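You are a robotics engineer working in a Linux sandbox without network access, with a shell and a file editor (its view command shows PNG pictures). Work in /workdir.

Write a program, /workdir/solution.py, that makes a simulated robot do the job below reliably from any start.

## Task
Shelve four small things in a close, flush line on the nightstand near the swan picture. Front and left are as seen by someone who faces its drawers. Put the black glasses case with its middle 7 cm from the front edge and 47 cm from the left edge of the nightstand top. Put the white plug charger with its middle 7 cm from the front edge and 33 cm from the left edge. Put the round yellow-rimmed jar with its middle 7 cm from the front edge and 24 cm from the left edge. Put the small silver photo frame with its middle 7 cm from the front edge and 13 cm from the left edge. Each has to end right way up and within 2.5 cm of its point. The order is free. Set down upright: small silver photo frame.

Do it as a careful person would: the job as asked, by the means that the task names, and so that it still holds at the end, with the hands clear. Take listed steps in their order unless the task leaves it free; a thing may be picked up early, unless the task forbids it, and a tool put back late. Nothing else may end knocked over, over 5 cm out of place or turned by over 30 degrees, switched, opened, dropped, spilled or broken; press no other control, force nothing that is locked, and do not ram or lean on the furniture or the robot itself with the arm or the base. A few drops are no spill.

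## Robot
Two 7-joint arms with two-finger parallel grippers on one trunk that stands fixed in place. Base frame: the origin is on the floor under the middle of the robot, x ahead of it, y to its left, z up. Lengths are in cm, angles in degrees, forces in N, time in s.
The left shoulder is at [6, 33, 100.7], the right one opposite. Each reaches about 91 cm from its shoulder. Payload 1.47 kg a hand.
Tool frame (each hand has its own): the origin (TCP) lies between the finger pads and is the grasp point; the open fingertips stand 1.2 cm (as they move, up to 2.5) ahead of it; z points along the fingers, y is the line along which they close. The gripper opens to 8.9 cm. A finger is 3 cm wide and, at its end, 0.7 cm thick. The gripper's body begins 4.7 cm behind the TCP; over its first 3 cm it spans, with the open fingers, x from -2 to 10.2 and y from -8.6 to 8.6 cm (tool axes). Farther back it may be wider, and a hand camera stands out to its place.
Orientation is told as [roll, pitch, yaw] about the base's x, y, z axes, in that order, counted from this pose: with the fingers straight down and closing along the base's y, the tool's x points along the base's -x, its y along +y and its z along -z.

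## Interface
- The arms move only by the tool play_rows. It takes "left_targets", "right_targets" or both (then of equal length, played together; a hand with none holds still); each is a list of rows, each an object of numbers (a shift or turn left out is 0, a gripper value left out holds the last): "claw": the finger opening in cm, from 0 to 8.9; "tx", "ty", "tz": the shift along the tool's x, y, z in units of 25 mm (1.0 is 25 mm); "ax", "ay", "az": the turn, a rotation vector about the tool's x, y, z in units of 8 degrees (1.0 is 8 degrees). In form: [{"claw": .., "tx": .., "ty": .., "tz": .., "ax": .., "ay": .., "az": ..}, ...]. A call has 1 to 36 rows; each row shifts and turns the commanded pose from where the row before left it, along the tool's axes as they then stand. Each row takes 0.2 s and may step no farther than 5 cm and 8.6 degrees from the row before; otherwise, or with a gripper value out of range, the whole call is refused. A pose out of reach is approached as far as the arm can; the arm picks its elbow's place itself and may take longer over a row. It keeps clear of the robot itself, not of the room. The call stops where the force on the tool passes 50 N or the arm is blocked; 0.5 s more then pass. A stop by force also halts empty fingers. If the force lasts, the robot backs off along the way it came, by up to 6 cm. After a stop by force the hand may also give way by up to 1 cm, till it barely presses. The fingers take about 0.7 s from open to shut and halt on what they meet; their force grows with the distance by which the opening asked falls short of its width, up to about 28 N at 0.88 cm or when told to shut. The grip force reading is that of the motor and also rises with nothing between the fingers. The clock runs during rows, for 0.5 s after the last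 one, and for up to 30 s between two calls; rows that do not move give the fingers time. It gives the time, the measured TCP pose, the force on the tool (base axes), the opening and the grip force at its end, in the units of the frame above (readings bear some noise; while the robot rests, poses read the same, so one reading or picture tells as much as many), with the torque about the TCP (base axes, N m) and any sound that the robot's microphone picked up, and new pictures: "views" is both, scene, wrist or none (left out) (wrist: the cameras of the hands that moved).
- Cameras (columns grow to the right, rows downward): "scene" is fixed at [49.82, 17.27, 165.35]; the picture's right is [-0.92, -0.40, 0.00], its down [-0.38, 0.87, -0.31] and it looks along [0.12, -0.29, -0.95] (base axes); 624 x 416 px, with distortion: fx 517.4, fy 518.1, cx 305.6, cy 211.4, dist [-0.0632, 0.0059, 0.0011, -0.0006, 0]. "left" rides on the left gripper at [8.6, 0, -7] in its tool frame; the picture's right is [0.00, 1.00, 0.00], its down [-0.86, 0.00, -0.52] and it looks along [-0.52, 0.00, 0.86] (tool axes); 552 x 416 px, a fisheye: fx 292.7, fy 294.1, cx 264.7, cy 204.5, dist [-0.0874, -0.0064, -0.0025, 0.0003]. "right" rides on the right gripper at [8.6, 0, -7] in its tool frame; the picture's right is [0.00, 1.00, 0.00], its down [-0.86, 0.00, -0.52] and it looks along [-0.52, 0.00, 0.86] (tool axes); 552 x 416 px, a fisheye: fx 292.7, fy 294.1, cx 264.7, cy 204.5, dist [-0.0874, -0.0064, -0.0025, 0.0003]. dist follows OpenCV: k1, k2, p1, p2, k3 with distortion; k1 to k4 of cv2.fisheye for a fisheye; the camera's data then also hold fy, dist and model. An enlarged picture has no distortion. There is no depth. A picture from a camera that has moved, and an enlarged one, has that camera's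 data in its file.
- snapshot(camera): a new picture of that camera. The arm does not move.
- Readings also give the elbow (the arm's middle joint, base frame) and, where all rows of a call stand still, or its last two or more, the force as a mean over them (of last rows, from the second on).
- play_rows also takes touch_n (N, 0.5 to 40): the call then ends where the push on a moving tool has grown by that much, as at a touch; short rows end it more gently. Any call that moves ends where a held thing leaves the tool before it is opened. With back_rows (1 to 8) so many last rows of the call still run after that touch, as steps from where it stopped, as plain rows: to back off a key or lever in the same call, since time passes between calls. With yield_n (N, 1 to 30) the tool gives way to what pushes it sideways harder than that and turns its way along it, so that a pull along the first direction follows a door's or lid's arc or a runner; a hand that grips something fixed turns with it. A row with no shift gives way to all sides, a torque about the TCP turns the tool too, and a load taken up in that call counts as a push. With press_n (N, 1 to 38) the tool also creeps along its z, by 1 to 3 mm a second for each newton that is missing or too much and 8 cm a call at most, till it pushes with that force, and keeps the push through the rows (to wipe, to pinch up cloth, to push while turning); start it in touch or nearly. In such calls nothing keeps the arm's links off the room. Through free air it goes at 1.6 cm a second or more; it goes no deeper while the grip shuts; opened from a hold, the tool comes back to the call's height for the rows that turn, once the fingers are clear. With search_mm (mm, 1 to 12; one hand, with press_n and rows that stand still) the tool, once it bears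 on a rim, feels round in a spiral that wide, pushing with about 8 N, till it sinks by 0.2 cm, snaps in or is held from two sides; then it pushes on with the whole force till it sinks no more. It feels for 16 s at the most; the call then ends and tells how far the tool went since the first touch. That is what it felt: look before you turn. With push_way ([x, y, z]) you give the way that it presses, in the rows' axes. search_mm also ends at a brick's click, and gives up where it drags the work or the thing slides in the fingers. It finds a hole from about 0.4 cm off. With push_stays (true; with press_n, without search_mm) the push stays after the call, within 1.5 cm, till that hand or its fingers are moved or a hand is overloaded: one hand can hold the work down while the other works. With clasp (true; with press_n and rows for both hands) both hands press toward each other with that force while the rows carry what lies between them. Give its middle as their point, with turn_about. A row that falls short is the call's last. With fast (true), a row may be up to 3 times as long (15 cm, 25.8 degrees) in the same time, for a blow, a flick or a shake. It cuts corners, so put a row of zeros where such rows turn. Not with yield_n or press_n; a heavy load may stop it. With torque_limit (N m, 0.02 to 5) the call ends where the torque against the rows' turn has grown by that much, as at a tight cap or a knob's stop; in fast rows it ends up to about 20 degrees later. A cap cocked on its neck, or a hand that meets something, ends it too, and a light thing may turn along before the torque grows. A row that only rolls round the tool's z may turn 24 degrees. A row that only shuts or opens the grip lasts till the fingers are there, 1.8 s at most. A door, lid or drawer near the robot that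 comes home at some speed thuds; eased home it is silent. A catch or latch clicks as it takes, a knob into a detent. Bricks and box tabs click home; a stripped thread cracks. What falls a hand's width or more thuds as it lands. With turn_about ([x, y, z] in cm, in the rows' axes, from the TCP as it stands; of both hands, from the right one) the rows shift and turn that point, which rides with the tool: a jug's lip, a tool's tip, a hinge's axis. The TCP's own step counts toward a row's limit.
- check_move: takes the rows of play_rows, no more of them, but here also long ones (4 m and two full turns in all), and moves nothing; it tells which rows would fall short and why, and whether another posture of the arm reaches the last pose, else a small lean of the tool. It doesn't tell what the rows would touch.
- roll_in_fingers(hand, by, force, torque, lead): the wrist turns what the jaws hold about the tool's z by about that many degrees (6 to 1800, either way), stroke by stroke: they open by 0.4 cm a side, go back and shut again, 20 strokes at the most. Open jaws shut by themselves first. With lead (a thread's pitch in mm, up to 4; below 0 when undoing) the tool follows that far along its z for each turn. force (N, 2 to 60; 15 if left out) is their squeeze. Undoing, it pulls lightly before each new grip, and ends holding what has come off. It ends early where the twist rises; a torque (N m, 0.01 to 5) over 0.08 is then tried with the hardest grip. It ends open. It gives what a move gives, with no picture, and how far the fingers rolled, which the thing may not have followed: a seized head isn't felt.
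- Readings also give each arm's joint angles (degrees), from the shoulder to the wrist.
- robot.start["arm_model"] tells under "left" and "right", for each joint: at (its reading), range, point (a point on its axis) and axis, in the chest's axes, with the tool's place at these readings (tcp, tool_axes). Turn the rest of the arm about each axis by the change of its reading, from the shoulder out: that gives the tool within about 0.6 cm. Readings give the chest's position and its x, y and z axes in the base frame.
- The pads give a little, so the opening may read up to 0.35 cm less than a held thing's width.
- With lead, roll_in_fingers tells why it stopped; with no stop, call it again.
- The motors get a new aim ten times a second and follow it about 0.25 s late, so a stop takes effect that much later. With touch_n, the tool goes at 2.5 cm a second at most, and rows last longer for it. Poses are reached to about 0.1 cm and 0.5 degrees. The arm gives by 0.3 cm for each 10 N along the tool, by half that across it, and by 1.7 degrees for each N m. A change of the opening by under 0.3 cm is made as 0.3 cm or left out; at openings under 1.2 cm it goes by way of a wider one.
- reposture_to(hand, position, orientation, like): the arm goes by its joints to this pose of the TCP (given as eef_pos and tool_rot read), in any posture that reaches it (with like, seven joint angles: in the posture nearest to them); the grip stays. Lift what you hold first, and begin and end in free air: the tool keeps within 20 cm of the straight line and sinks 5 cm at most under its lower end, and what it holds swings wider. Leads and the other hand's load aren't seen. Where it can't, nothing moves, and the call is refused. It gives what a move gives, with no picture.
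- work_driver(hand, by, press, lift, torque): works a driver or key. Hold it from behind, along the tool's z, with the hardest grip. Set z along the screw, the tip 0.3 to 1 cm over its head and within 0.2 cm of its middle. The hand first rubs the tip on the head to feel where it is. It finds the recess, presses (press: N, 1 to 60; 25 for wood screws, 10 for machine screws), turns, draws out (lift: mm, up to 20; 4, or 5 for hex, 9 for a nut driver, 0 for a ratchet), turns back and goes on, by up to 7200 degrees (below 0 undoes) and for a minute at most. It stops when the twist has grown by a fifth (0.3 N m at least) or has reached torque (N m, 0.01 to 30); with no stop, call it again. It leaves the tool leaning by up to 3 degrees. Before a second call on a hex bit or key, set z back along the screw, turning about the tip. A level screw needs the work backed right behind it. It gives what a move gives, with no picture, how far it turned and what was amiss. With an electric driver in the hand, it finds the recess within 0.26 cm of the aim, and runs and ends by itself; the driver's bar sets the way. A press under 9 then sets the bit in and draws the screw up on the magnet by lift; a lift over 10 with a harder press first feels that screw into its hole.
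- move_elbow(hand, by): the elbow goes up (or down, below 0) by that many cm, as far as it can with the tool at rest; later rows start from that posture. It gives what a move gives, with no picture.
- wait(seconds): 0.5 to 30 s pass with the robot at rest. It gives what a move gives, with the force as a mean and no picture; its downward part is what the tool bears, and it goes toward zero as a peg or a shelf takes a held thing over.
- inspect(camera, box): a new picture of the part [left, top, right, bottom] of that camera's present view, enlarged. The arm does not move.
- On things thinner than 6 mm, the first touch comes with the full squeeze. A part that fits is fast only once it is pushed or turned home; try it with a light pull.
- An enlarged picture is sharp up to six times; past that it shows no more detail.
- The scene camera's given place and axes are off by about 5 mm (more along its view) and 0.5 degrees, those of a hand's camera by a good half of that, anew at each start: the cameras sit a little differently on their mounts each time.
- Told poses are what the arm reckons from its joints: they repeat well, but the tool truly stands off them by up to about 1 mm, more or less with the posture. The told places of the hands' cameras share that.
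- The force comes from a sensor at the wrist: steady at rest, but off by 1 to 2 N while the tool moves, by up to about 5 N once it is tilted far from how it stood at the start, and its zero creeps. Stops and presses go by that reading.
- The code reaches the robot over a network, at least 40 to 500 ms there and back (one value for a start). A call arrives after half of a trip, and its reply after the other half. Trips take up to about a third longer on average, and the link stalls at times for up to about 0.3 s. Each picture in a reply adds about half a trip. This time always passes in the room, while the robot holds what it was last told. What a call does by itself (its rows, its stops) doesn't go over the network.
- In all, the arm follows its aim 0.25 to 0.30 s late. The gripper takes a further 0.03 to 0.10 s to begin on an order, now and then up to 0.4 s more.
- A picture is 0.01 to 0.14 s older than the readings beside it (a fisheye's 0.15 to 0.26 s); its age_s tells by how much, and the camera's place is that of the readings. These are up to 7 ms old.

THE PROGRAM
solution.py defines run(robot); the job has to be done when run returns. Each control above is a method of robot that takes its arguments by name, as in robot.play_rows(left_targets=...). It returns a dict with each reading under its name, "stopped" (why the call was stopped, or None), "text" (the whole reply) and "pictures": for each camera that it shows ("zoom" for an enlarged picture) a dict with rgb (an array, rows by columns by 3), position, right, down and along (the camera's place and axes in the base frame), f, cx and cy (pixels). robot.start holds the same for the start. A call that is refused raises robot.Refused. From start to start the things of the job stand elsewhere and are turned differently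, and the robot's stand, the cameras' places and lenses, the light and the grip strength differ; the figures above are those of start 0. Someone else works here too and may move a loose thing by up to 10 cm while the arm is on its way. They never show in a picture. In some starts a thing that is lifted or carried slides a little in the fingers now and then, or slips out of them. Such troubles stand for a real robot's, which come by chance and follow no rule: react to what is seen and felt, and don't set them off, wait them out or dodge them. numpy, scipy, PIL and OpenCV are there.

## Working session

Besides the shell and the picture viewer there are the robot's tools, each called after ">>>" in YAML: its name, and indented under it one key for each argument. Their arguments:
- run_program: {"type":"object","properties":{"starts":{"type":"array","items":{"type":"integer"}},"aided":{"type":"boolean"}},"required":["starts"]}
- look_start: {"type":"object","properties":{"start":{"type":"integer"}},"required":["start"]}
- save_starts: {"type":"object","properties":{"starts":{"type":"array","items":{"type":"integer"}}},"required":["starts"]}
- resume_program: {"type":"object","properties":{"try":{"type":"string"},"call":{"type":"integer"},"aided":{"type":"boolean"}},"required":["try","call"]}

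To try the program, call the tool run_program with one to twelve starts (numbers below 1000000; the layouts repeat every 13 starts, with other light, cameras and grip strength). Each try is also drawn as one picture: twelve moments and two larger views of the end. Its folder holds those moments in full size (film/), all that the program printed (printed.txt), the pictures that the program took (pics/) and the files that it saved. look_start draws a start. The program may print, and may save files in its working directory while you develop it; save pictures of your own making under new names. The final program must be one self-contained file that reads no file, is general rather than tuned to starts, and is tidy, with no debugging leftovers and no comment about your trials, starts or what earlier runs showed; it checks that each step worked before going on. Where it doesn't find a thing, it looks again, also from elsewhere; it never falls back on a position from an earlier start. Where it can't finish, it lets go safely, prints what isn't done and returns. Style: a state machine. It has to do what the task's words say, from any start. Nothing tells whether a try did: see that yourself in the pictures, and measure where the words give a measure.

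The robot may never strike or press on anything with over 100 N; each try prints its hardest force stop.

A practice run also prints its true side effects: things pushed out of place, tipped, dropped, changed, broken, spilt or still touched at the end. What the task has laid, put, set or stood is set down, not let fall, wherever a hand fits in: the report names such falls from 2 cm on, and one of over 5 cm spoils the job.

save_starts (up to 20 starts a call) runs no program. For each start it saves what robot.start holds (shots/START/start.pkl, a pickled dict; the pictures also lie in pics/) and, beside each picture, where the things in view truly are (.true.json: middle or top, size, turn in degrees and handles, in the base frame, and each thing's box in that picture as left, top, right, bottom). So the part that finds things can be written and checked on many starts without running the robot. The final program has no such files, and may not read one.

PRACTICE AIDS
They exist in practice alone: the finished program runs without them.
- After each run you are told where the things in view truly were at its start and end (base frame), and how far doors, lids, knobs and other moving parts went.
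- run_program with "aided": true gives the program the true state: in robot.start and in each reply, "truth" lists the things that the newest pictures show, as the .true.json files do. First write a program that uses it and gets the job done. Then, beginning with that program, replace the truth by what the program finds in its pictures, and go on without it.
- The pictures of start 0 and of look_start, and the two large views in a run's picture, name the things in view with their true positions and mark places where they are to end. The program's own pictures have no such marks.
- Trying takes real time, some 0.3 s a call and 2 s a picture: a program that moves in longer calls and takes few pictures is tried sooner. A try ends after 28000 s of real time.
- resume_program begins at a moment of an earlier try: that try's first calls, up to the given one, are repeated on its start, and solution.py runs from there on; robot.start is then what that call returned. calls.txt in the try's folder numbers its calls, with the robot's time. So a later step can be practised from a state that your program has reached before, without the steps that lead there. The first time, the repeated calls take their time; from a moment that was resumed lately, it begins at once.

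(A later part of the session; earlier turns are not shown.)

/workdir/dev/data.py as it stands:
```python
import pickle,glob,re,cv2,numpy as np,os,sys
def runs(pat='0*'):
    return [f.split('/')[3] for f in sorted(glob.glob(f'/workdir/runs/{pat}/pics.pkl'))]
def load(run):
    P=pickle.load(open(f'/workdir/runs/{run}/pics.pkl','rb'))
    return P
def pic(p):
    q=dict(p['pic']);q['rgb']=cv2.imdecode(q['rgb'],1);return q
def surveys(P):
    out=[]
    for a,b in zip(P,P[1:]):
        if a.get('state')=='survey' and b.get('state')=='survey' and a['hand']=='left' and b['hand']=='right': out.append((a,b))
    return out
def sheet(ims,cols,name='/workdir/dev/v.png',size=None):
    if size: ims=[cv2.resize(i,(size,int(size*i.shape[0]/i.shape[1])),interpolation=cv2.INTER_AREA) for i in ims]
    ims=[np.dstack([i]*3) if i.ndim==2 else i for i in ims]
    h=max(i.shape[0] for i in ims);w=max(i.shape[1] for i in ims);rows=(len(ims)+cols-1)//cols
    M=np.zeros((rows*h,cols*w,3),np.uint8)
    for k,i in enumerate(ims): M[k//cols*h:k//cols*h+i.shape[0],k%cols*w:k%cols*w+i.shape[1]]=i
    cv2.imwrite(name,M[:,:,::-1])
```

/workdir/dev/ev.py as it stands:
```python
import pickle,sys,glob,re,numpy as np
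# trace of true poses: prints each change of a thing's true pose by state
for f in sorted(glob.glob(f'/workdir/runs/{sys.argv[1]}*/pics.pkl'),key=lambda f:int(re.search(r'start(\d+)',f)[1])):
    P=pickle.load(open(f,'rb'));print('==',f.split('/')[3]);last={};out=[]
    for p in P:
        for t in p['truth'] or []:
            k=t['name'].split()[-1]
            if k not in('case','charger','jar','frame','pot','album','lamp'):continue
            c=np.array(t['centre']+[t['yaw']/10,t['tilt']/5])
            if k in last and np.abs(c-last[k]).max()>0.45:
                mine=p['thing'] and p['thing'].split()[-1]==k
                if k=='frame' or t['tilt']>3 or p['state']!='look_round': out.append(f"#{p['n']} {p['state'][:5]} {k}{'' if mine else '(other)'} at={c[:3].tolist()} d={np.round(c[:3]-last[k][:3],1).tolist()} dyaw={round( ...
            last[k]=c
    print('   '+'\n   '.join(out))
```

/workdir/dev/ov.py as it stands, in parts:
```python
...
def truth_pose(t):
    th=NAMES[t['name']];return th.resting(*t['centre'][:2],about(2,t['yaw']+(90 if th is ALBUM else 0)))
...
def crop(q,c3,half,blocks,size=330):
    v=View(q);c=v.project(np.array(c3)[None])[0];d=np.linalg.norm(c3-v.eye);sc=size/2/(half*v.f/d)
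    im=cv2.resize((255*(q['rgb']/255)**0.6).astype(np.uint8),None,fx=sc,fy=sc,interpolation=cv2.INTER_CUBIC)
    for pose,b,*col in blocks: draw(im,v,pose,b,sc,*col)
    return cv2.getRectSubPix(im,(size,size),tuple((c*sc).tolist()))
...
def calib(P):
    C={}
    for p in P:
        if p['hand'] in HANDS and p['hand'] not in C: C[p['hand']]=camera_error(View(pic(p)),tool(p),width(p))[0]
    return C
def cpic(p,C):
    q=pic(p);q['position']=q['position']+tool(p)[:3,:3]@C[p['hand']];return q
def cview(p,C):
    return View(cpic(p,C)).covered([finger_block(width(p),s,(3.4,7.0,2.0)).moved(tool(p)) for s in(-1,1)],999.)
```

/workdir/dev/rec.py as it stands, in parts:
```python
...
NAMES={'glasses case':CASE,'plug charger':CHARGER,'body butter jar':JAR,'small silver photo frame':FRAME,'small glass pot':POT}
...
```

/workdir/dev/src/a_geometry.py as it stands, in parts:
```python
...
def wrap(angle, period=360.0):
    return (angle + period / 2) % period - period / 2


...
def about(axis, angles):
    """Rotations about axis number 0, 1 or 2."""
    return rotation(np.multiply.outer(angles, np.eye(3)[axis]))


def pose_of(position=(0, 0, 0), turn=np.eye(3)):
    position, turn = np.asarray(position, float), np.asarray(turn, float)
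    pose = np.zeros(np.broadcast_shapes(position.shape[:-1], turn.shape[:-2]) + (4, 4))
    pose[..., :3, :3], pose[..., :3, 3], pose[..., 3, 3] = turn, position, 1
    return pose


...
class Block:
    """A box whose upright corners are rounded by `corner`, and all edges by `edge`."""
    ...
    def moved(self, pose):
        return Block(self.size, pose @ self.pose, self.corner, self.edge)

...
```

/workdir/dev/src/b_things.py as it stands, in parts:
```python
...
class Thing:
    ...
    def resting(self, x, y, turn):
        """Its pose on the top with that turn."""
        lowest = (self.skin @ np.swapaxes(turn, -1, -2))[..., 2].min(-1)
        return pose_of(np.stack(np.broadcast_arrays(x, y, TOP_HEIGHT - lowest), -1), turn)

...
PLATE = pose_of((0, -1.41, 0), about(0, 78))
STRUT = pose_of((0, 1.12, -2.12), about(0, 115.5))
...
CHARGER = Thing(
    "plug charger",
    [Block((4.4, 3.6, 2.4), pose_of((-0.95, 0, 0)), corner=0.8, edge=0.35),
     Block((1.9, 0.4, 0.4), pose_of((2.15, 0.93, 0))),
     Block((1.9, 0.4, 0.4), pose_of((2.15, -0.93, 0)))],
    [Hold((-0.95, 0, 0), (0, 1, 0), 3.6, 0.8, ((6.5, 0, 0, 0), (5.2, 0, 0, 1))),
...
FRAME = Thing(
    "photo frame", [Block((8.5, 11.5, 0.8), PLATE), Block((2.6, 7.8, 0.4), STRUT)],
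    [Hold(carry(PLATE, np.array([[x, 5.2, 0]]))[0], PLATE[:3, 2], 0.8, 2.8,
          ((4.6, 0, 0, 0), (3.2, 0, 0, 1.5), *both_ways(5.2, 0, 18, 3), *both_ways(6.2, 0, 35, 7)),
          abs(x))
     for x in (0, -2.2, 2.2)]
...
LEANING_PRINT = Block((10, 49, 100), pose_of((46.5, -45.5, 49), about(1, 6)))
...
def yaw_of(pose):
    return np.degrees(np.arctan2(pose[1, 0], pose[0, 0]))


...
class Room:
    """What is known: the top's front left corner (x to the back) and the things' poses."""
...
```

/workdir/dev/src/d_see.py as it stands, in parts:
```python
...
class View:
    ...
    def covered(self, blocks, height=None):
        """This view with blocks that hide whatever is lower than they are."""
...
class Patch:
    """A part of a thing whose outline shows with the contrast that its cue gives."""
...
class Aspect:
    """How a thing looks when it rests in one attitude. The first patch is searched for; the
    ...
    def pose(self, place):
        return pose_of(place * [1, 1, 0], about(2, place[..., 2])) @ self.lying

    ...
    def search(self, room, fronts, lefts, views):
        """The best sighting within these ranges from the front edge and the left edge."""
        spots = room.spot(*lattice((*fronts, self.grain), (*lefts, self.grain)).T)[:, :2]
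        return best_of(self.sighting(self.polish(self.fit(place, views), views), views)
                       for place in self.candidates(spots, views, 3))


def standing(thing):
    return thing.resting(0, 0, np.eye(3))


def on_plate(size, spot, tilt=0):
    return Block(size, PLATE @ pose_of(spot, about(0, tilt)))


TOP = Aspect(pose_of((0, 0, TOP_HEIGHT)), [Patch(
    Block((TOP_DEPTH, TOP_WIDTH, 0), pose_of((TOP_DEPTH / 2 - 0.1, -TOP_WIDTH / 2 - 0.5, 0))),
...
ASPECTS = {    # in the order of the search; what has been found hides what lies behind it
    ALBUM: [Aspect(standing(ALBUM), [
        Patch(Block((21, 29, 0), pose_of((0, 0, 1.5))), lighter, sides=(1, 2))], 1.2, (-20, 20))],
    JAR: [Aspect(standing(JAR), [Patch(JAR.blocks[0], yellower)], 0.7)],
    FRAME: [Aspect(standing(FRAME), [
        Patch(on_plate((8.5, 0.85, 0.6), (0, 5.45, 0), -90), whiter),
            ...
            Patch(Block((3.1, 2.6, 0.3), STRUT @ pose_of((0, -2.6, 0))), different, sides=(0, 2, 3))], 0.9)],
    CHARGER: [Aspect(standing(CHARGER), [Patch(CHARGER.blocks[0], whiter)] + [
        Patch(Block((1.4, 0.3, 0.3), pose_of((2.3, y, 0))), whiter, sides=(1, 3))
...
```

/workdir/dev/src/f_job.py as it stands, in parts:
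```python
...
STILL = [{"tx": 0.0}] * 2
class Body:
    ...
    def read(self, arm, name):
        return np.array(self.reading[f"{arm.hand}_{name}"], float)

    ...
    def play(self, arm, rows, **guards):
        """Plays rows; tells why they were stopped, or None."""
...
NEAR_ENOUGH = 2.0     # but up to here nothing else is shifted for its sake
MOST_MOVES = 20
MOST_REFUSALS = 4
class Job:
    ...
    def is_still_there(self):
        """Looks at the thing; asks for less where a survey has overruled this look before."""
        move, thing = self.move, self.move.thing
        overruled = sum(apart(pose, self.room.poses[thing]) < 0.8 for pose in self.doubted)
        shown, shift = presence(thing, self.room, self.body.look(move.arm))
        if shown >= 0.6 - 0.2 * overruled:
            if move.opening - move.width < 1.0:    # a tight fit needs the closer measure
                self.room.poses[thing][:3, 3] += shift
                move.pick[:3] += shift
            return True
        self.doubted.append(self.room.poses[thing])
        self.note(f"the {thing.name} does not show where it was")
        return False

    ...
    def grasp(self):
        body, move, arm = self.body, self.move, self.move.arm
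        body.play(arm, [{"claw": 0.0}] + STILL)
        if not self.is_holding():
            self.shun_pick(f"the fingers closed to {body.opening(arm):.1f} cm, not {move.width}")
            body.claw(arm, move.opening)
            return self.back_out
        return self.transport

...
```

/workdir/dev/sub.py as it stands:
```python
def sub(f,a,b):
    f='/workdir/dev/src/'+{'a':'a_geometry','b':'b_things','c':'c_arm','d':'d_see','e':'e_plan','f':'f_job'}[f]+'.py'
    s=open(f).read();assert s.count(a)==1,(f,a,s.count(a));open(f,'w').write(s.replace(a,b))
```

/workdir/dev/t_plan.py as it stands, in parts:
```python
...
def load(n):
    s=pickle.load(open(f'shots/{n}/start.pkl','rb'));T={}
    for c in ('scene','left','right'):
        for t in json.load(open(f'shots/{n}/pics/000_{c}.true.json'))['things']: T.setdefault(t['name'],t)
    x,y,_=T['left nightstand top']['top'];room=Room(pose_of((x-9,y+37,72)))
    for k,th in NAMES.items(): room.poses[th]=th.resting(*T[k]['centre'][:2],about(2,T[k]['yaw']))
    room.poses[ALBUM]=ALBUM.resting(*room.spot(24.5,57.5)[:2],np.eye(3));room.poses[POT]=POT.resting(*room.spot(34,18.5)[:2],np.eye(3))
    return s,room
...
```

>>> run_program:
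  starts: [70,71,73,76,77,78]
  aided: true

```text
start 70: the program ran to its end; ended at 449 s after 169 calls; force stops 0; side effects: none; picture: runs/015_start70/film.png
truly, at the start (base frame, cm): glasses case middle [65.8, -14.9, 74.0], turned 0.0 degrees; left nightstand top top [60.0, -15.0, 72.0], turned -90.0 degrees; plug charger middle [57.1, 9.4, 73.2], turned -90.0 degrees; body butter jar middle [75.0, 14.0, 74.5], turned -90.0 degrees; small silver photo frame middle [74.0, -5.7, 77.7], turned -76.0 degrees; lid middle [75.0, 14.0, 76.8], turned -90.0 degrees; left bedside lamp middle [77.5, -35.5, 92.4], turned -90.0 degrees
truly, at the end (base frame, cm): glasses case middle [58.1, -24.1, 74.0], turned 86.0 degrees; left nightstand top top [60.0, -15.0, 72.0], turned -90.0 degrees; plug charger middle [57.8, -10.9, 73.2], turned -90.0 degrees; body butter jar middle [57.9, -1.8, 74.5], turned -91.0 degrees; small silver photo frame middle [57.8, 9.0, 77.7], turned 151.0 degrees; lid middle [57.9, -1.8, 76.8], turned -91.0 degrees
truly, parts that move: left felt-lined drawer slides from 0 (shut) to 270 (open) mm: 0 at the start, 0 to 0 on the way, 0 at the end; left pull-out tray slides from 0 (shut) to 260 (open) mm: 0 at the start, 0 to 0 on the way, 0 at the end; left lamp switch turns from -12 (shut) to 12 (open) degrees: 12 at the start, 12 to 12 on the way, 12 at the end; upper left bedside drawer slides from 0 (shut) to 300 (open) mm: 0 at the start, 0 to 0 on the way, 0 at the end

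start 71: the program ran to its end; ended at 564 s after 165 calls; force stops 0; side effects: silver frame tipped; picture: runs/015_start71/film.png
truly, at the start (base frame, cm): glasses case middle [69.3, -16.4, 74.0], turned 0.0 degrees; left nightstand top top [60.0, -15.0, 72.0], turned -90.0 degrees; plug charger middle [58.8, -0.2, 73.2], turned -90.0 degrees; body butter jar middle [75.0, 14.0, 74.5], turned -90.0 degrees; small silver photo frame middle [69.4, -5.8, 77.7], turned -77.0 degrees; left bedside lamp middle [77.5, -35.5, 92.4], turned -90.0 degrees; pink album middle [75.5, -35.5, 73.5], turned -90.0 degrees; left felt-lined drawer middle [68.3, -15.0, 64.1], slid to 0.0 (shut 0.0, open 27.0); left lamp switch middle [84.2, -39.4, 80.1], turned to 12.0 degrees (shut -12.0, open 12.0); lid middle [75.0, 14.0, 76.8], turned -90.0 degrees; left pull-out tray middle [72.8, -15.0, 58.3], slid to 0.0 (shut 0.0, open 26.0)
truly, at the end (base frame, cm): glasses case middle [58.0, -25.2, 74.0], turned -92.0 degrees; left nightstand top top [60.0, -15.0, 72.0], turned -90.0 degrees; plug charger middle [58.0, -11.5, 73.2], turned -108.0 degrees; body butter jar middle [58.1, -2.1, 74.5], turned -90.0 degrees; small silver photo frame middle [70.8, -7.8, 73.6], turned -69.0 degrees; lid middle [58.1, -2.1, 76.8], turned -90.0 degrees
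truly, parts that move: left felt-lined drawer slides from 0 (shut) to 270 (open) mm: 0 at the start, 0 to 0 on the way, 0 at the end; left lamp switch turns from -12 (shut) to 12 (open) degrees: 12 at the start, 12 to 12 on the way, 12 at the end; left pull-out tray slides from 0 (shut) to 260 (open) mm: 0 at the start, 0 to 0 on the way, 0 at the end; upper left bedside drawer slides from 0 (shut) to 300 (open) mm: 0 at the start, 0 to 0 on the way, 0 at the end

start 73: the program ran to its end; ended at 1258 s after 483 calls; force stops 0; side effects: silver frame tipped; picture: runs/015_start73/film.png
truly, at the start (base frame, cm): glasses case middle [64.1, -15.6, 74.0], turned 0.0 degrees; left nightstand top top [60.0, -15.0, 72.0], turned -90.0 degrees; plug charger middle [58.0, -3.0, 73.2], turned -90.0 degrees; body butter jar middle [75.0, 14.0, 74.5], turned -90.0 degrees; small silver photo frame middle [74.6, -7.0, 77.7], turned -13.0 degrees; lid middle [75.0, 14.0, 76.8], turned -90.0 degrees; small glass pot middle [85.0, 3.5, 75.7], turned -90.0 degrees; left bedside lamp middle [77.5, -35.5, 92.4], turned -90.0 degrees; left felt-lined drawer middle [68.3, -15.0, 64.1], slid to 0.0 (shut 0.0, open 27.0)
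truly, at the end (base frame, cm): glasses case middle [58.2, -25.0, 74.0], turned -91.0 degrees; left nightstand top top [60.0, -15.0, 72.0], turned -90.0 degrees; plug charger middle [57.9, -11.0, 73.2], turned -90.0 degrees; body butter jar middle [58.0, -2.1, 74.5], turned -91.0 degrees; small silver photo frame middle [78.0, -8.0, 73.6], turned 38.0 degrees; lid middle [58.0, -2.1, 76.8], turned -91.0 degrees
truly, parts that move: left felt-lined drawer slides from 0 (shut) to 270 (open) mm: 0 at the start, 0 to 0 on the way, 0 at the end; left pull-out tray slides from 0 (shut) to 260 (open) mm: 0 at the start, 0 to 0 on the way, 0 at the end; upper left bedside drawer slides from 0 (shut) to 300 (open) mm: 0 at the start, 0 to 0 on the way, 0 at the end

start 76: the program ran to its end; ended at 565 s after 197 calls; force stops 0; side effects: silver frame tipped; picture: runs/015_start76/film.png
truly, at the start (base frame, cm): glasses case middle [77.6, -15.5, 74.0], turned 0.0 degrees; left nightstand top top [60.0, -15.0, 72.0], turned -90.0 degrees; plug charger middle [55.2, 5.5, 73.2], turned -90.0 degrees; body butter jar middle [75.0, 14.0, 74.5], turned -90.0 degrees; small silver photo frame middle [72.4, 0.5, 77.7], turned 142.0 degrees; left bedside lamp middle [77.5, -35.5, 92.4], turned -90.0 degrees; pink album middle [75.5, -35.5, 73.5], turned -90.0 degrees; left lamp switch middle [84.3, -39.4, 80.1], turned to 12.0 degrees (shut -12.0, open 12.0); lid middle [75.0, 14.0, 76.8], turned -90.0 degrees; left felt-lined drawer middle [68.3, -15.0, 64.1], slid to 0.0 (shut 0.0, open 27.0); left tall rose print middle [93.8, -23.5, 120.6], turned -90.0 degrees
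truly, at the end (base frame, cm): glasses case middle [57.6, -25.7, 74.0], turned -95.0 degrees; left nightstand top top [60.0, -15.0, 72.0], turned -90.0 degrees; plug charger middle [58.0, -11.4, 73.2], turned -90.0 degrees; body butter jar middle [58.0, -2.7, 74.5], turned -92.0 degrees; small silver photo frame middle [62.6, 16.0, 75.4], turned -10.0 degrees; lid middle [58.0, -2.7, 76.8], turned -92.0 degrees
truly, parts that move: left lamp switch turns from -12 (shut) to 12 (open) degrees: 12 at the start, 12 to 12 on the way, 12 at the end; left felt-lined drawer slides from 0 (shut) to 270 (open) mm: 0 at the start, 0 to 0 on the way, 0 at the end; left pull-out tray slides from 0 (shut) to 260 (open) mm: 0 at the start, 0 to 0 on the way, 0 at the end; upper left bedside drawer slides from 0 (shut) to 300 (open) mm: 0 at the start, 0 to 0 on the way, 0 at the end

start 77: the program ran to its end; ended at 1086 s after 341 calls; force stops 0; side effects: none; picture: runs/015_start77/film.png
truly, at the start (base frame, cm): glasses case middle [61.9, -10.4, 74.0], turned 0.0 degrees; left nightstand top top [60.0, -10.0, 72.0], turned -90.0 degrees; plug charger middle [78.0, 9.6, 73.2], turned -90.0 degrees; body butter jar middle [75.0, 19.0, 74.5], turned -90.0 degrees; small silver photo frame middle [71.5, -0.3, 77.7], turned -82.0 degrees; lid middle [75.0, 19.0, 76.8], turned -90.0 degrees; left bedside lamp middle [77.5, -30.5, 92.4], turned -90.0 degrees
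truly, at the end (base frame, cm): glasses case middle [57.9, -20.3, 74.0], turned -91.0 degrees; left nightstand top top [60.0, -10.0, 72.0], turned -90.0 degrees; plug charger middle [58.1, -5.9, 73.2], turned -47.0 degrees; body butter jar middle [58.0, 3.1, 74.5], turned -84.0 degrees; small silver photo frame middle [57.7, 13.9, 77.7], turned -30.0 degrees; lid middle [58.0, 3.1, 76.8], turned -84.0 degrees
truly, parts that move: left felt-lined drawer slides from 0 (shut) to 270 (open) mm: 0 at the start, 0 to 0 on the way, 0 at the end; left pull-out tray slides from 0 (shut) to 260 (open) mm: 0 at the start, 0 to 0 on the way, 0 at the end; upper left bedside drawer slides from 0 (shut) to 300 (open) mm: 0 at the start, 0 to 0 on the way, 0 at the end

start 78: the program ran to its end; ended at 1104 s after 388 calls; force stops 1, the hardest at 50 N; side effects: silver frame tipped; picture: runs/015_start78/film.png
truly, at the start (base frame, cm): glasses case middle [64.1, -13.7, 74.0], turned 0.0 degrees; left nightstand top top [65.0, -15.0, 72.0], turned -90.0 degrees; plug charger middle [58.3, -0.6, 73.2], turned -90.0 degrees; body butter jar middle [80.0, 14.0, 74.5], turned -90.0 degrees; small silver photo frame middle [75.0, 0.3, 77.7], turned 137.0 degrees; lid middle [80.0, 14.0, 76.8], turned -90.0 degrees
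truly, at the end (base frame, cm): glasses case middle [62.9, -25.0, 74.0], turned -92.0 degrees; left nightstand top top [65.0, -15.0, 72.0], turned -90.0 degrees; plug charger middle [63.1, -12.5, 73.2], turned -141.0 degrees; body butter jar middle [62.9, -2.0, 74.5], turned -120.0 degrees; small silver photo frame middle [63.8, -9.6, 75.4], turned -103.0 degrees
truly, parts that move: left felt-lined drawer slides from 0 (shut) to 270 (open) mm: 0 at the start, 0 to 0 on the way, 0 at the end; left pull-out tray slides from 0 (shut) to 260 (open) mm: 0 at the start, 0 to 0 on the way, 0 at the end; upper left bedside drawer slides from 0 (shut) to 300 (open) mm: 0 at the start, 0 to 0 on the way, 0 at the end
```

```bash
cd /workdir; python3 dev/summ.py 015 | cut -c1-330; echo; python3 dev/ev.py 015
```

```text
015_start70 cpu 57 TOPPLE up 100 | <[15.8, 21.0] y117 s0.63 l0.13> | AGAIN photo frame | AGAIN photo frame | r:case | MOVED | AGAIN photo frame | AGAIN photo frame | <[15.5, 21.4] y-65 s0.46 l0.33> | r:case | <[15.8, 21.1] y117 s0.62 l0.17> | AGAIN photo frame | AGAIN photo frame | <[13.6, 20.2] y-155 s0.34 l0.47> | l:charger | 
015_start71 cpu 145 TOPPLE side 210 | AGAIN photo frame | <[16.2, 32.2] y9 s0.37 l0.23> | AGAIN photo frame | l:charger | MOVED | AGAIN photo frame | AGAIN photo frame | l:charger | AGAIN photo frame | <[17.2, 31.6] y12 s0.43 l0.11> | AGAIN photo frame | l:jar | AGAIN photo frame | AGAIN photo frame | <[19.4, 38.7] y12 s0.36 l0.
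015_start73 cpu 186 TOPPLE up 21 | <[24.3, 28.9] y37 s0.66 l0.14> | AGAIN photo frame | r:case | AGAIN photo frame | l:charger | AGAIN photo frame | l:jar | AGAIN photo frame | l:frame>park | the fingers closed to 0.0 cm, not 2.95 | AGAIN photo frame | l:frame>park | the fingers closed to 0.0 cm, not 2.95 | <[26.4, 28.1] y36 s0.
015_start76 cpu 109 TOPPLE side 276 | <[36.0, 15.2] y178 s0.34 l0.08> | AGAIN photo frame | l:charger | SLIP10 | AGAIN photo frame | l:charger | MOVED | AGAIN photo frame | l:charger | <[36.1, 15.2] y177 s0.30 l0.17> | AGAIN photo frame | AGAIN photo frame | r:case | <[36.0, 15.2] y179 s0.32 l0.12> | AGAIN photo frame | l:jar | 
015_start77 cpu 218 TOPPLE side 296 | AGAIN photo frame | AGAIN photo frame | r:frame | MOVED | AGAIN photo frame | AGAIN photo frame | l:frame | the fingers closed to 0.0 cm, not 0.8 | AGAIN photo frame | AGAIN photo frame | l:frame | the fingers closed to 0.0 cm, not 0.8 | AGAIN photo frame | AGAIN photo frame | l:frame | MOVE
015_start78 cpu 217 TOPPLE side 132 | AGAIN photo frame | AGAIN photo frame | r:case | AGAIN photo frame | AGAIN photo frame | <[10.9, 28.5] y-43 s0.39 l0.54> | r:frame | MOVED | <[36.3, 19.2] y25 s0.28 l0.22> | AGAIN photo frame | AGAIN photo frame | <[10.3, 28.7] y-66 s0.36 l0.58> | l:frame | MOVED | AGAIN photo frame | AGAIN 
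top [(0.27, '76'), (0.45, '73'), (0.45, '78')]; lamp [(0.6, '78'), (0.6, '78'), (0.6, '78')]; jar [(0.73, '78'), (0.73, '78'), (0.73, '78')]; frame [(0.28, '77'), (0.28, '77'), (0.28, '77')]; frame lead [(0.08, '76'), (0.09, '76'), (0.1, '73')]; charger [(1.18, '71'), (1.18, '71'), (1.18, '71')]; charger lead [(1.46, '71'), (1.4

== 015_start70
   #28 look_ frame(other) at=[66.6, 0.7, 73.6] d=[-7.4, 6.4, -4.1] dyaw=191 tilt=104
   #46 appro case at=[74.1, -14.1, 74.0] d=[8.3, 0.8, 0.0] dyaw=3 tilt=1
   #147 look_ frame(other) at=[57.8, 9.0, 77.7] d=[-8.8, 8.1, 4.1] dyaw=36 tilt=0
== 015_start71
   #27 look_ frame(other) at=[68.3, -7.3, 75.4] d=[-1.1, -1.5, -2.3] dyaw=-1 tilt=85
   #49 reach charger at=[68.0, 0.6, 73.2] d=[9.2, 0.8, 0.0] dyaw=7 tilt=0
   #86 look_ frame(other) at=[69.2, -6.8, 75.4] d=[0.9, 0.5, 0.0] dyaw=0 tilt=85
   #138 reach frame(other) at=[69.6, -7.3, 75.4] d=[0.4, -0.5, 0.0] dyaw=8 tilt=88
   #149 look_ frame(other) at=[70.8, -7.8, 73.6] d=[1.2, -0.5, -1.8] dyaw=1 tilt=104
== 015_start73
   #28 look_ frame(other) at=[75.0, -6.6, 73.6] d=[0.4, 0.4, -4.1] dyaw=49 tilt=104
   #151 look_ frame(other) at=[77.0, -5.9, 73.6] d=[2.0, 0.7, 0.0] dyaw=-2 tilt=104
   #217 look_ frame(other) at=[77.1, -6.8, 73.6] d=[-0.3, -0.8, 0.0] dyaw=3 tilt=104
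   #329 look_ frame(other) at=[77.1, -8.3, 73.6] d=[-0.5, -1.2, 0.0] dyaw=4 tilt=104
   #473 look_ frame(other) at=[78.0, -8.0, 73.6] d=[0.6, 0.2, 0.0] dyaw=-4 tilt=104
== 015_start76
   #28 look_ frame(other) at=[63.9, 15.7, 75.4] d=[-8.5, 15.2, -2.3] dyaw=-152 tilt=85
   #68 reach charger at=[54.7, 10.9, 73.2] d=[-0.5, 8.7, 0.0] dyaw=1 tilt=0
   #181 look_ frame(other) at=[62.6, 16.0, 75.4] d=[-1.3, 0.3, 0.0] dyaw=0 tilt=85
== 015_start77
   #28 look_ frame(other) at=[65.1, 16.4, 75.4] d=[-6.4, 16.7, -2.3] dyaw=-53 tilt=85
   #213 look_ frame(other) at=[63.8, 14.6, 75.4] d=[-1.3, -1.9, 0.0] dyaw=0 tilt=85
   #243 look_ jar(other) at=[58.0, 2.9, 75.0] d=[-17.0, -16.1, 0.5] dyaw=7 tilt=12
   #243 look_ frame(other) at=[52.7, 10.2, 73.8] d=[-11.1, -4.4, -1.6] dyaw=138 tilt=102
   #308 look_ frame(other) at=[65.8, 20.9, 73.8] d=[13.1, 10.7, 0.0] dyaw=-89 tilt=102
   #315 appro frame at=[60.7, 19.3, 73.8] d=[-5.1, -1.6, 0.0] dyaw=-1 tilt=102
   #337 look_ frame(other) at=[57.7, 13.9, 77.7] d=[-3.0, -5.4, 3.9] dyaw=58 tilt=0
== 015_start78
   #28 look_ frame(other) at=[67.8, -3.1, 75.4] d=[-7.2, -3.4, -2.3] dyaw=-292 tilt=85
   #375 look_ frame(other) at=[63.8, -9.6, 75.4] d=[-4.7, -6.7, 0.0] dyaw=54 tilt=85
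```

```bash
cd /workdir; grep -B7 -A3 "50 N\|passed\|blocked" runs/015_start78/log.txt | grep -v SEE | cut -c1-260 | head -16; cat > dev/fall.py <<'E'
exec(open('/workdir/dev/ov.py').read())
LY={'down':about(0,102),'up':about(0,-104),'s1':about(0,61.3)@about(2,90)@PLATE[:3,:3].T,'s2':about(0,61.3)@about(2,-90)@PLATE[:3,:3].T}
def rounds(P):
    out=[]
    for a,b in zip(P,P[1:]):
        if a['state']==b['state']=='look_round' and a['hand']=='left' and b['hand']=='right': out.append((a,b))
    return out
E
OMP_NUM_THREADS=1 python3 - <<'E'
exec(open('/workdir/dev/fall.py').read())
for k,R in LY.items(): print(k,FRAME.resting(0,0,R)[2,3],np.degrees(np.arccos(R[2,2])))
ims=[]
for r in runs('015*'):
    P=load(r);C=calib(P);a,b=rounds(P)[1]
    for p in(a,b):
        t=b['all']['small silver photo frame'];im=crop(cpic(p,C),np.array(t['centre']),10,[],300);cv2.putText(im,f"{r[9:]} {t['tilt']} {t['yaw']}",(5,20),0,.7,(0,255,0),2);ims.append(im)
sheet(ims,4)
E
```

```text
      #285 approach play r 833.5 [65.56, -8.6, 81.28] [0.1, -21.9, 45.9] F[0.1, -0.2, 0.8] w8.88 g0.1 
      #286 approach pic right [('o frame', [68.5, -3.0, 75.4], -157.0, 85)]
      PRES [67.58, -6.3] [-0.51, -0.49] photo frame 0.37
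      #287 reach play r 835.0 [65.16, -8.78, 81.49] [0.1, -21.9, 46.0] F[0.1, -0.2, 0.8] w8.88 g0.1 
      #288 reach play r 839.6 [67.09, -6.79, 74.02] [0.1, -21.9, 46.0] F[0.0, -0.1, 0.8] w8.88 g0.1 
      #289 reach pic right [('o frame', [68.5, -3.0, 75.4], -157.0, 85)]
      PRES [67.07, -6.79] [0.49, 0.51] photo frame 0.56
      #290 grasp play r 841.2 [67.18, -6.7, 74.81] [0.1, -22.2, 46.1] F[-0.5, -0.4, 1.9] w0.0 g16.8 stopped in row 1 (right hand): the force on the tool passed its limit at 50 N (the readings are from after the stop); the commanded pose is now the measured one
 841.2 s  the fingers closed to 0.0 cm, not 8.5
      #291 grasp play r 842.7 [67.13, -6.6, 74.82] [0.1, -22.2, 46.2] F[0.0, -0.3, 0.7] w8.88 g0.1 
      #292 back_out play r 845.1 [65.02, -8.82, 82.19] [0.0, -22.3, 46.2] F[0.0, -0.2, 0.6] w8.88 g0.1 
down 73.77918811703466 102.0
up 73.54737667990905 104.0
s1 75.25764205353155 84.2698080545595
s2 75.25764205353155 84.2698080545595
```

View /workdir/dev/v.png

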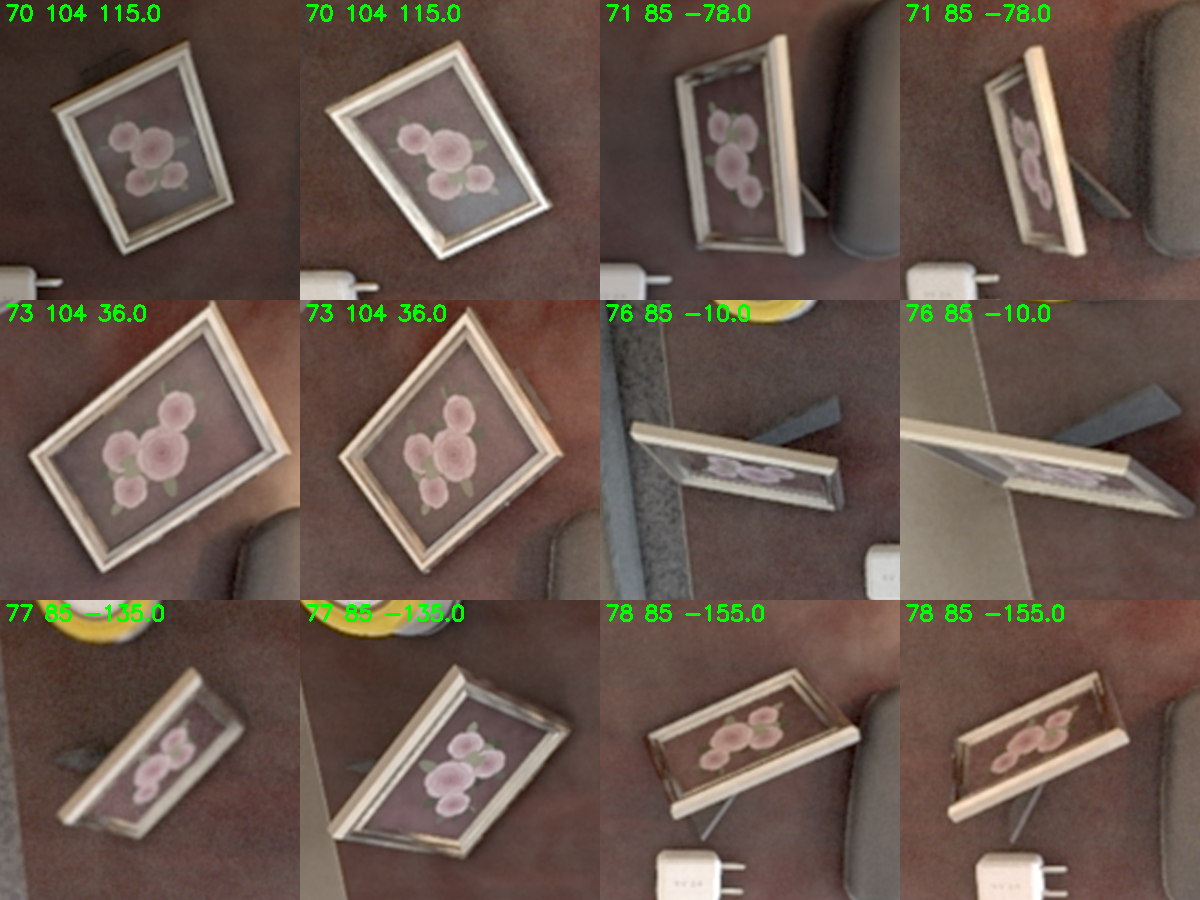

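```bash
cd /workdir/dev; python3 - <<'E'
from sub import sub
s=open('src/d_see.py').read()
i=s.index('    FRAME: [Aspect(standing');j=s.index('    CHARGER: [Aspect')
s=s[:i]+'''    FRAME: [FRAME_UPRIGHT, FRAME_ON_FACE, frame_on_back((0, 180)), frame_on_back((180, 360)),
            frame_on_side(-1), frame_on_side(1)],
'''+s[j:]
s=s.replace('''TOP = Aspect(''','''def frame_on_back(yaws):
    rim = Patch(on_plate((8.5, 11.5, 0), (0, 0, 0.4)), whiter)
    return Aspect(FRAME.resting(0, 0, about(0, -104)), [rim, rim], 0.7, yaws)


def frame_on_side(side):
    edge = Block((11.5, 0.85, 0.6), PLATE @ pose_of((side * 3.95, 0, 0), about(2, -90 * side) @ about(0, -90)))
    rim = Patch(on_plate((1.0, 11.5, 0), (-side * 3.75, 0, 0.4)), whiter, sides=(0, 2), face=True)
    turn = about(0, 62) @ about(2, 90 * side) @ PLATE[:3, :3].T
    return Aspect(FRAME.resting(0, 0, turn), [Patch(edge, whiter), rim, STRUT_PATCH], 0.55)


STRUT_PATCH = Patch(Block((2.9, 5.0, 0.3), STRUT @ pose_of((0, -1.4, 0))), greyer, sides=(0, 2, 3),
                    behind=FRAME.blocks[0])
FRAME_UPRIGHT = Aspect(standing(FRAME), [
    Patch(on_plate((8.5, 0.85, 0.6), (0, 5.45, 0), -90), whiter),
    Patch(on_plate((8.5, 1.0, 0), (0, -5.25, 0.4)), whiter, sides=(1, 3), face=True),
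    STRUT_PATCH], 0.55)
FRAME_ON_FACE = Aspect(FRAME.resting(0, 0, about(0, 102)), [
    Patch(FRAME.blocks[0], greyer),
    Patch(Block((3.1, 2.6, 0.3), STRUT @ pose_of((0, -2.6, 0))), different, sides=(0, 2, 3))], 0.9)
TOP = Aspect(''').replace('[rim, rim]','[rim]')
open('src/d_see.py','w').write(s)
sub('f','body.play(arm, [{"claw": 0.0}] + STILL)','body.play(arm, [{"claw": max(move.width - SQUEEZE, 0.0)}] + STILL)')
sub('f','MOST_MOVES = 20','SQUEEZE = 1.2         # full force; shut farther, empty fingers would swing into the top\nMOST_MOVES = 20')
sub('f','0.6 - 0.2 * overruled','0.6 - 0.12 * overruled')
E
cat > t_fallsee.py <<'E'
exec(open('/workdir/dev/fall.py').read())
import multiprocessing as mp
np.set_printoptions(precision=2,suppress=True,linewidth=170)
def one(r):
    P=load(r);C=calib(P);out=[];seen=set()
    for a,b in rounds(P):
        t=b['all']['small silver photo frame'];key=(round(t['centre'][0]/3),round(t['centre'][1]/3),t['tilt']//5,a['rounds'])
        if key in seen or (t['tilt']<5 and a['rounds']==0 and len(seen)>0 and r[:3]=='015' and 0): continue
        seen.add(key);room=Room(b['corner']);views=[cview(a,C),cview(b,C)]
        hide=[bl.moved(truth_pose(b['all'][k])) for k in('body butter jar','pink album') if k in b['all'] for bl in NAMES[k].blocks]
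        views=[v.covered([LEANING_PRINT.moved(room.corner)],78.).covered(hide) for v in views]
        S=[A.search(room,(-1,42),(-1,68),views) for A in ASPECTS[FRAME]];k=int(np.argmax([s.score for s in S]));s=S[k]
        out.append(f"{r[2:]} r{a['rounds']} tilt{t['tilt']:4d} "+str(np.array([q.score for q in S]))+f" k{k} l{min(s.lead,9):.2f} err {s.pose[:2,3]-t['centre'][:2]} {wrap(yaw_of(s.pose)-t['yaw']):.0f}")
    return out
for o in mp.Pool(2).imap(one,[r for pat in sys.argv[1:] for r in runs(pat)]): print('\n'.join(o),flush=True)
E
OMP_NUM_THREADS=1 python3 t_fallsee.py '015*'
```

```text
5_start70 r0 tilt   0 [1.01 0.21 0.1  0.16 0.57 0.55] k0 l0.59 err [-0.21  0.07] -1
5_start70 r0 tilt 104 [0.03 0.63 0.9  0.3  0.49 0.47] k2 l9.00 err [-0.12  0.17] -0
5_start70 r1 tilt 104 [0.22 0.48 0.57 0.16 0.14 0.13] k2 l9.00 err [-0.04 -0.03] -0
5_start70 r2 tilt 104 [-0.04  0.24  0.75  0.26  0.12  0.1 ] k2 l9.00 err [0.09 0.31] 0
5_start70 r0 tilt   0 [1.18 0.21 0.06 0.18 0.45 0.38] k0 l1.05 err [-0.19  0.01] -1
5_start71 r0 tilt   0 [0.94 0.29 0.12 0.14 0.37 0.44] k0 l0.55 err [0.01 0.01] -0
5_start71 r0 tilt  85 [0.21 0.25 0.09 0.14 0.86 1.09] k5 l0.90 err [-0.03 -0.01] -0
5_start71 r1 tilt  85 [0.12 0.28 0.16 0.14 0.44 0.72] k5 l0.87 err [-0.13  0.04] 0
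5_start71 r2 tilt  85 [0.31 0.13 0.11 0.19 0.81 0.99] k5 l0.89 err [-0.1   0.04] -1
5_start71 r0 tilt 104 [0.04 0.67 0.23 0.78 0.47 0.55] k3 l9.00 err [-0.2   0.05] -0
5_start71 r1 tilt 104 [0.22 0.41 0.18 0.53 0.25 0.23] k3 l9.00 err [-0.07  0.  ] -0
5_start71 r2 tilt 104 [-0.22  0.11  0.11  0.72  0.14  0.1 ] k3 l9.00 err [-0.11  0.14] -0
5_start73 r0 tilt   0 [1.2  0.25 0.06 0.16 0.59 0.57] k0 l0.77 err [-0.18  0.03] -0
5_start73 r0 tilt 104 [0.11 0.66 0.86 0.32 0.59 0.59] k2 l9.00 err [-0.23 -0.12] -1
5_start73 r1 tilt 104 [0.21 0.61 0.54 0.26 0.17 0.14] k1 l0.57 err [ 0.2  -0.23] 1
5_start73 r0 tilt 104 [0.13 0.73 0.9  0.18 0.62 0.6 ] k2 l9.00 err [-0.21 -0.09] 0
5_start73 r1 tilt 104 [0.21 0.59 0.5  0.21 0.16 0.18] k1 l0.52 err [ 0.21 -0.49] -0
5_start73 r0 tilt 104 [0.14 0.71 0.89 0.21 0.65 0.59] k2 l9.00 err [-0.18 -0.  ] -0
5_start73 r1 tilt 104 [0.2  0.45 0.49 0.21 0.29 0.26] k2 l9.00 err [-0.23 -0.18] -1
5_start73 r2 tilt 104 [0.02 0.52 0.76 0.09 0.15 0.11] k2 l9.00 err [-0.07  0.04] -1
5_start76 r0 tilt   0 [1.15 0.24 0.12 0.16 0.6  0.63] k0 l0.94 err [-0.23 -0.18] 0
5_start76 r0 tilt  85 [0.07 0.34 0.1  0.16 0.65 0.61] k4 l0.23 err [ 21.56 -33.23] 10
5_start76 r1 tilt  85 [0.47 0.15 0.13 0.13 0.36 0.48] k5 l0.59 err [-0.11  0.04] -0
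5_start76 r2 tilt  85 [0.28 0.28 0.1  0.01 0.53 1.03] k5 l1.11 err [-0.04  0.06] 0
5_start77 r0 tilt   0 [1.01 0.24 0.05 0.19 0.3  0.35] k0 l0.45 err [-0.11  0.04] -0
5_start77 r0 tilt  85 [0.29 0.24 0.04 0.2  0.89 0.69] k4 l1.07 err [-0.11  0.05] 0
5_start77 r1 tilt  85 [0.32 0.29 0.15 0.08 0.76 0.59] k4 l1.13 err [ 0.02 -0.06] 0
5_start77 r2 tilt  85 [-0.25  0.14  0.07  0.    0.65  0.58] k4 l0.47 err [-0.03 -0.05] 0
5_start77 r0 tilt  85 [0.25 0.22 0.05 0.19 0.85 0.62] k4 l0.98 err [-0.04 -0.01] -0
5_start77 r1 tilt  85 [0.36 0.26 0.12 0.1  0.74 0.59] k4 l1.08 err [-0.04 -0.03] -0
5_start77 r2 tilt  85 [-0.25  0.15  0.07  0.02  0.67  0.56] k4 l0.52 err [-0.06 -0.08] 0
5_start77 r0 tilt  85 [0.26 0.25 0.02 0.18 0.94 0.71] k4 l1.01 err [-0.13  0.09] -0
5_start77 r1 tilt  85 [0.21 0.29 0.13 0.14 0.77 0.6 ] k4 l1.16 err [-0.05  0.03] -1
5_start77 r2 tilt  85 [0.07 0.1  0.11 0.06 0.56 0.4 ] k4 l0.55 err [-0.07 -0.03] -0
5_start77 r0 tilt 102 [0.26 0.19 0.04 0.19 0.39 0.35] k4 l0.20 err [ 32.95 -21.99] -2
5_start77 r1 tilt 102 [0.05 0.11 0.12 0.14 0.07 0.07] k3 l9.00 err [ 15.66 -30.37] 179
5_start77 r2 tilt 102 [-0.2   0.1   0.13  0.05  0.05  0.02] k2 l9.00 err [  4.65 -25.74] 158
5_start77 r0 tilt 102 [0.29 0.76 0.14 0.19 0.32 0.33] k1 l0.24 err [-0.41  0.09] 0
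5_start77 r0 tilt 102 [0.24 0.84 0.1  0.18 0.27 0.33] k1 l0.29 err [-0.3  -0.01] 1
5_start77 r0 tilt   0 [0.77 0.24 0.15 0.19 0.37 0.34] k0 l0.45 err [0.06 0.02] 1
5_start78 r0 tilt   0 [1.29 0.18 0.18 0.22 0.49 0.54] k0 l1.08 err [-0.16  0.04] -1
5_start78 r0 tilt  85 [0.28 0.16 0.18 0.2  0.91 1.11] k5 l1.08 err [-0.18  0.09] -1
5_start78 r1 tilt  85 [0.11 0.15 0.15 0.14 0.75 1.06] k5 l1.07 err [-0.27  0.2 ] -1
5_start78 r0 tilt  85 [0.26 0.23 0.17 0.21 0.53 0.69] k5 l0.59 err [-0.2   0.26] 1
5_start78 r1 tilt  85 [0.31 0.08 0.15 0.12 0.54 0.76] k5 l0.76 err [-0.18  0.14] 1
```

```bash
cd /workdir; ls; ls dev dev/src; wc -l dev/src/*.py; cat dev/build.sh
```

```text
dev
pics
runs
shots
solution.py
start0
dev:
build.sh
data.py
e1.py
e2.py
e3.py
e4.py
e5.py
ev.py
fall.py
good_012.py
ik1.py
kin.py
lib0.py
m_a.png
m_b.png
m_c.png
mm.py
mont.py
o1.py
o2.py
o3.py
o4.py
o5.py
ov.py
pv.py
rec.py
show.py
src
src_bak1
sub.py
summ.py
t_cal.py
t_clear.py
t_close.py
t_fall.py
t_fallsee.py
t_fine.py
t_hover.py
t_near.py
t_plan.py
t_scene.py
t_see.py
t_shape.py
v.png

dev/src:
a_geometry.py
b_things.py
c_arm.py
d_see.py
e_plan.py
f_job.py
  193 dev/src/a_geometry.py
  142 dev/src/b_things.py
  133 dev/src/c_arm.py
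  325 dev/src/d_see.py
  289 dev/src/e_plan.py
  308 dev/src/f_job.py
 1390 total
#!/bin/bash
# build.sh final | rec ["['down','up','side']"]
cd /workdir; cat dev/src/[a-f]*.py > solution.py
case $1 in rec) echo "TOPPLE=${2:-None}" >> solution.py; cat dev/rec.py >> solution.py;; esac
python3 -c "import ast;ast.parse(open('solution.py').read())"
```

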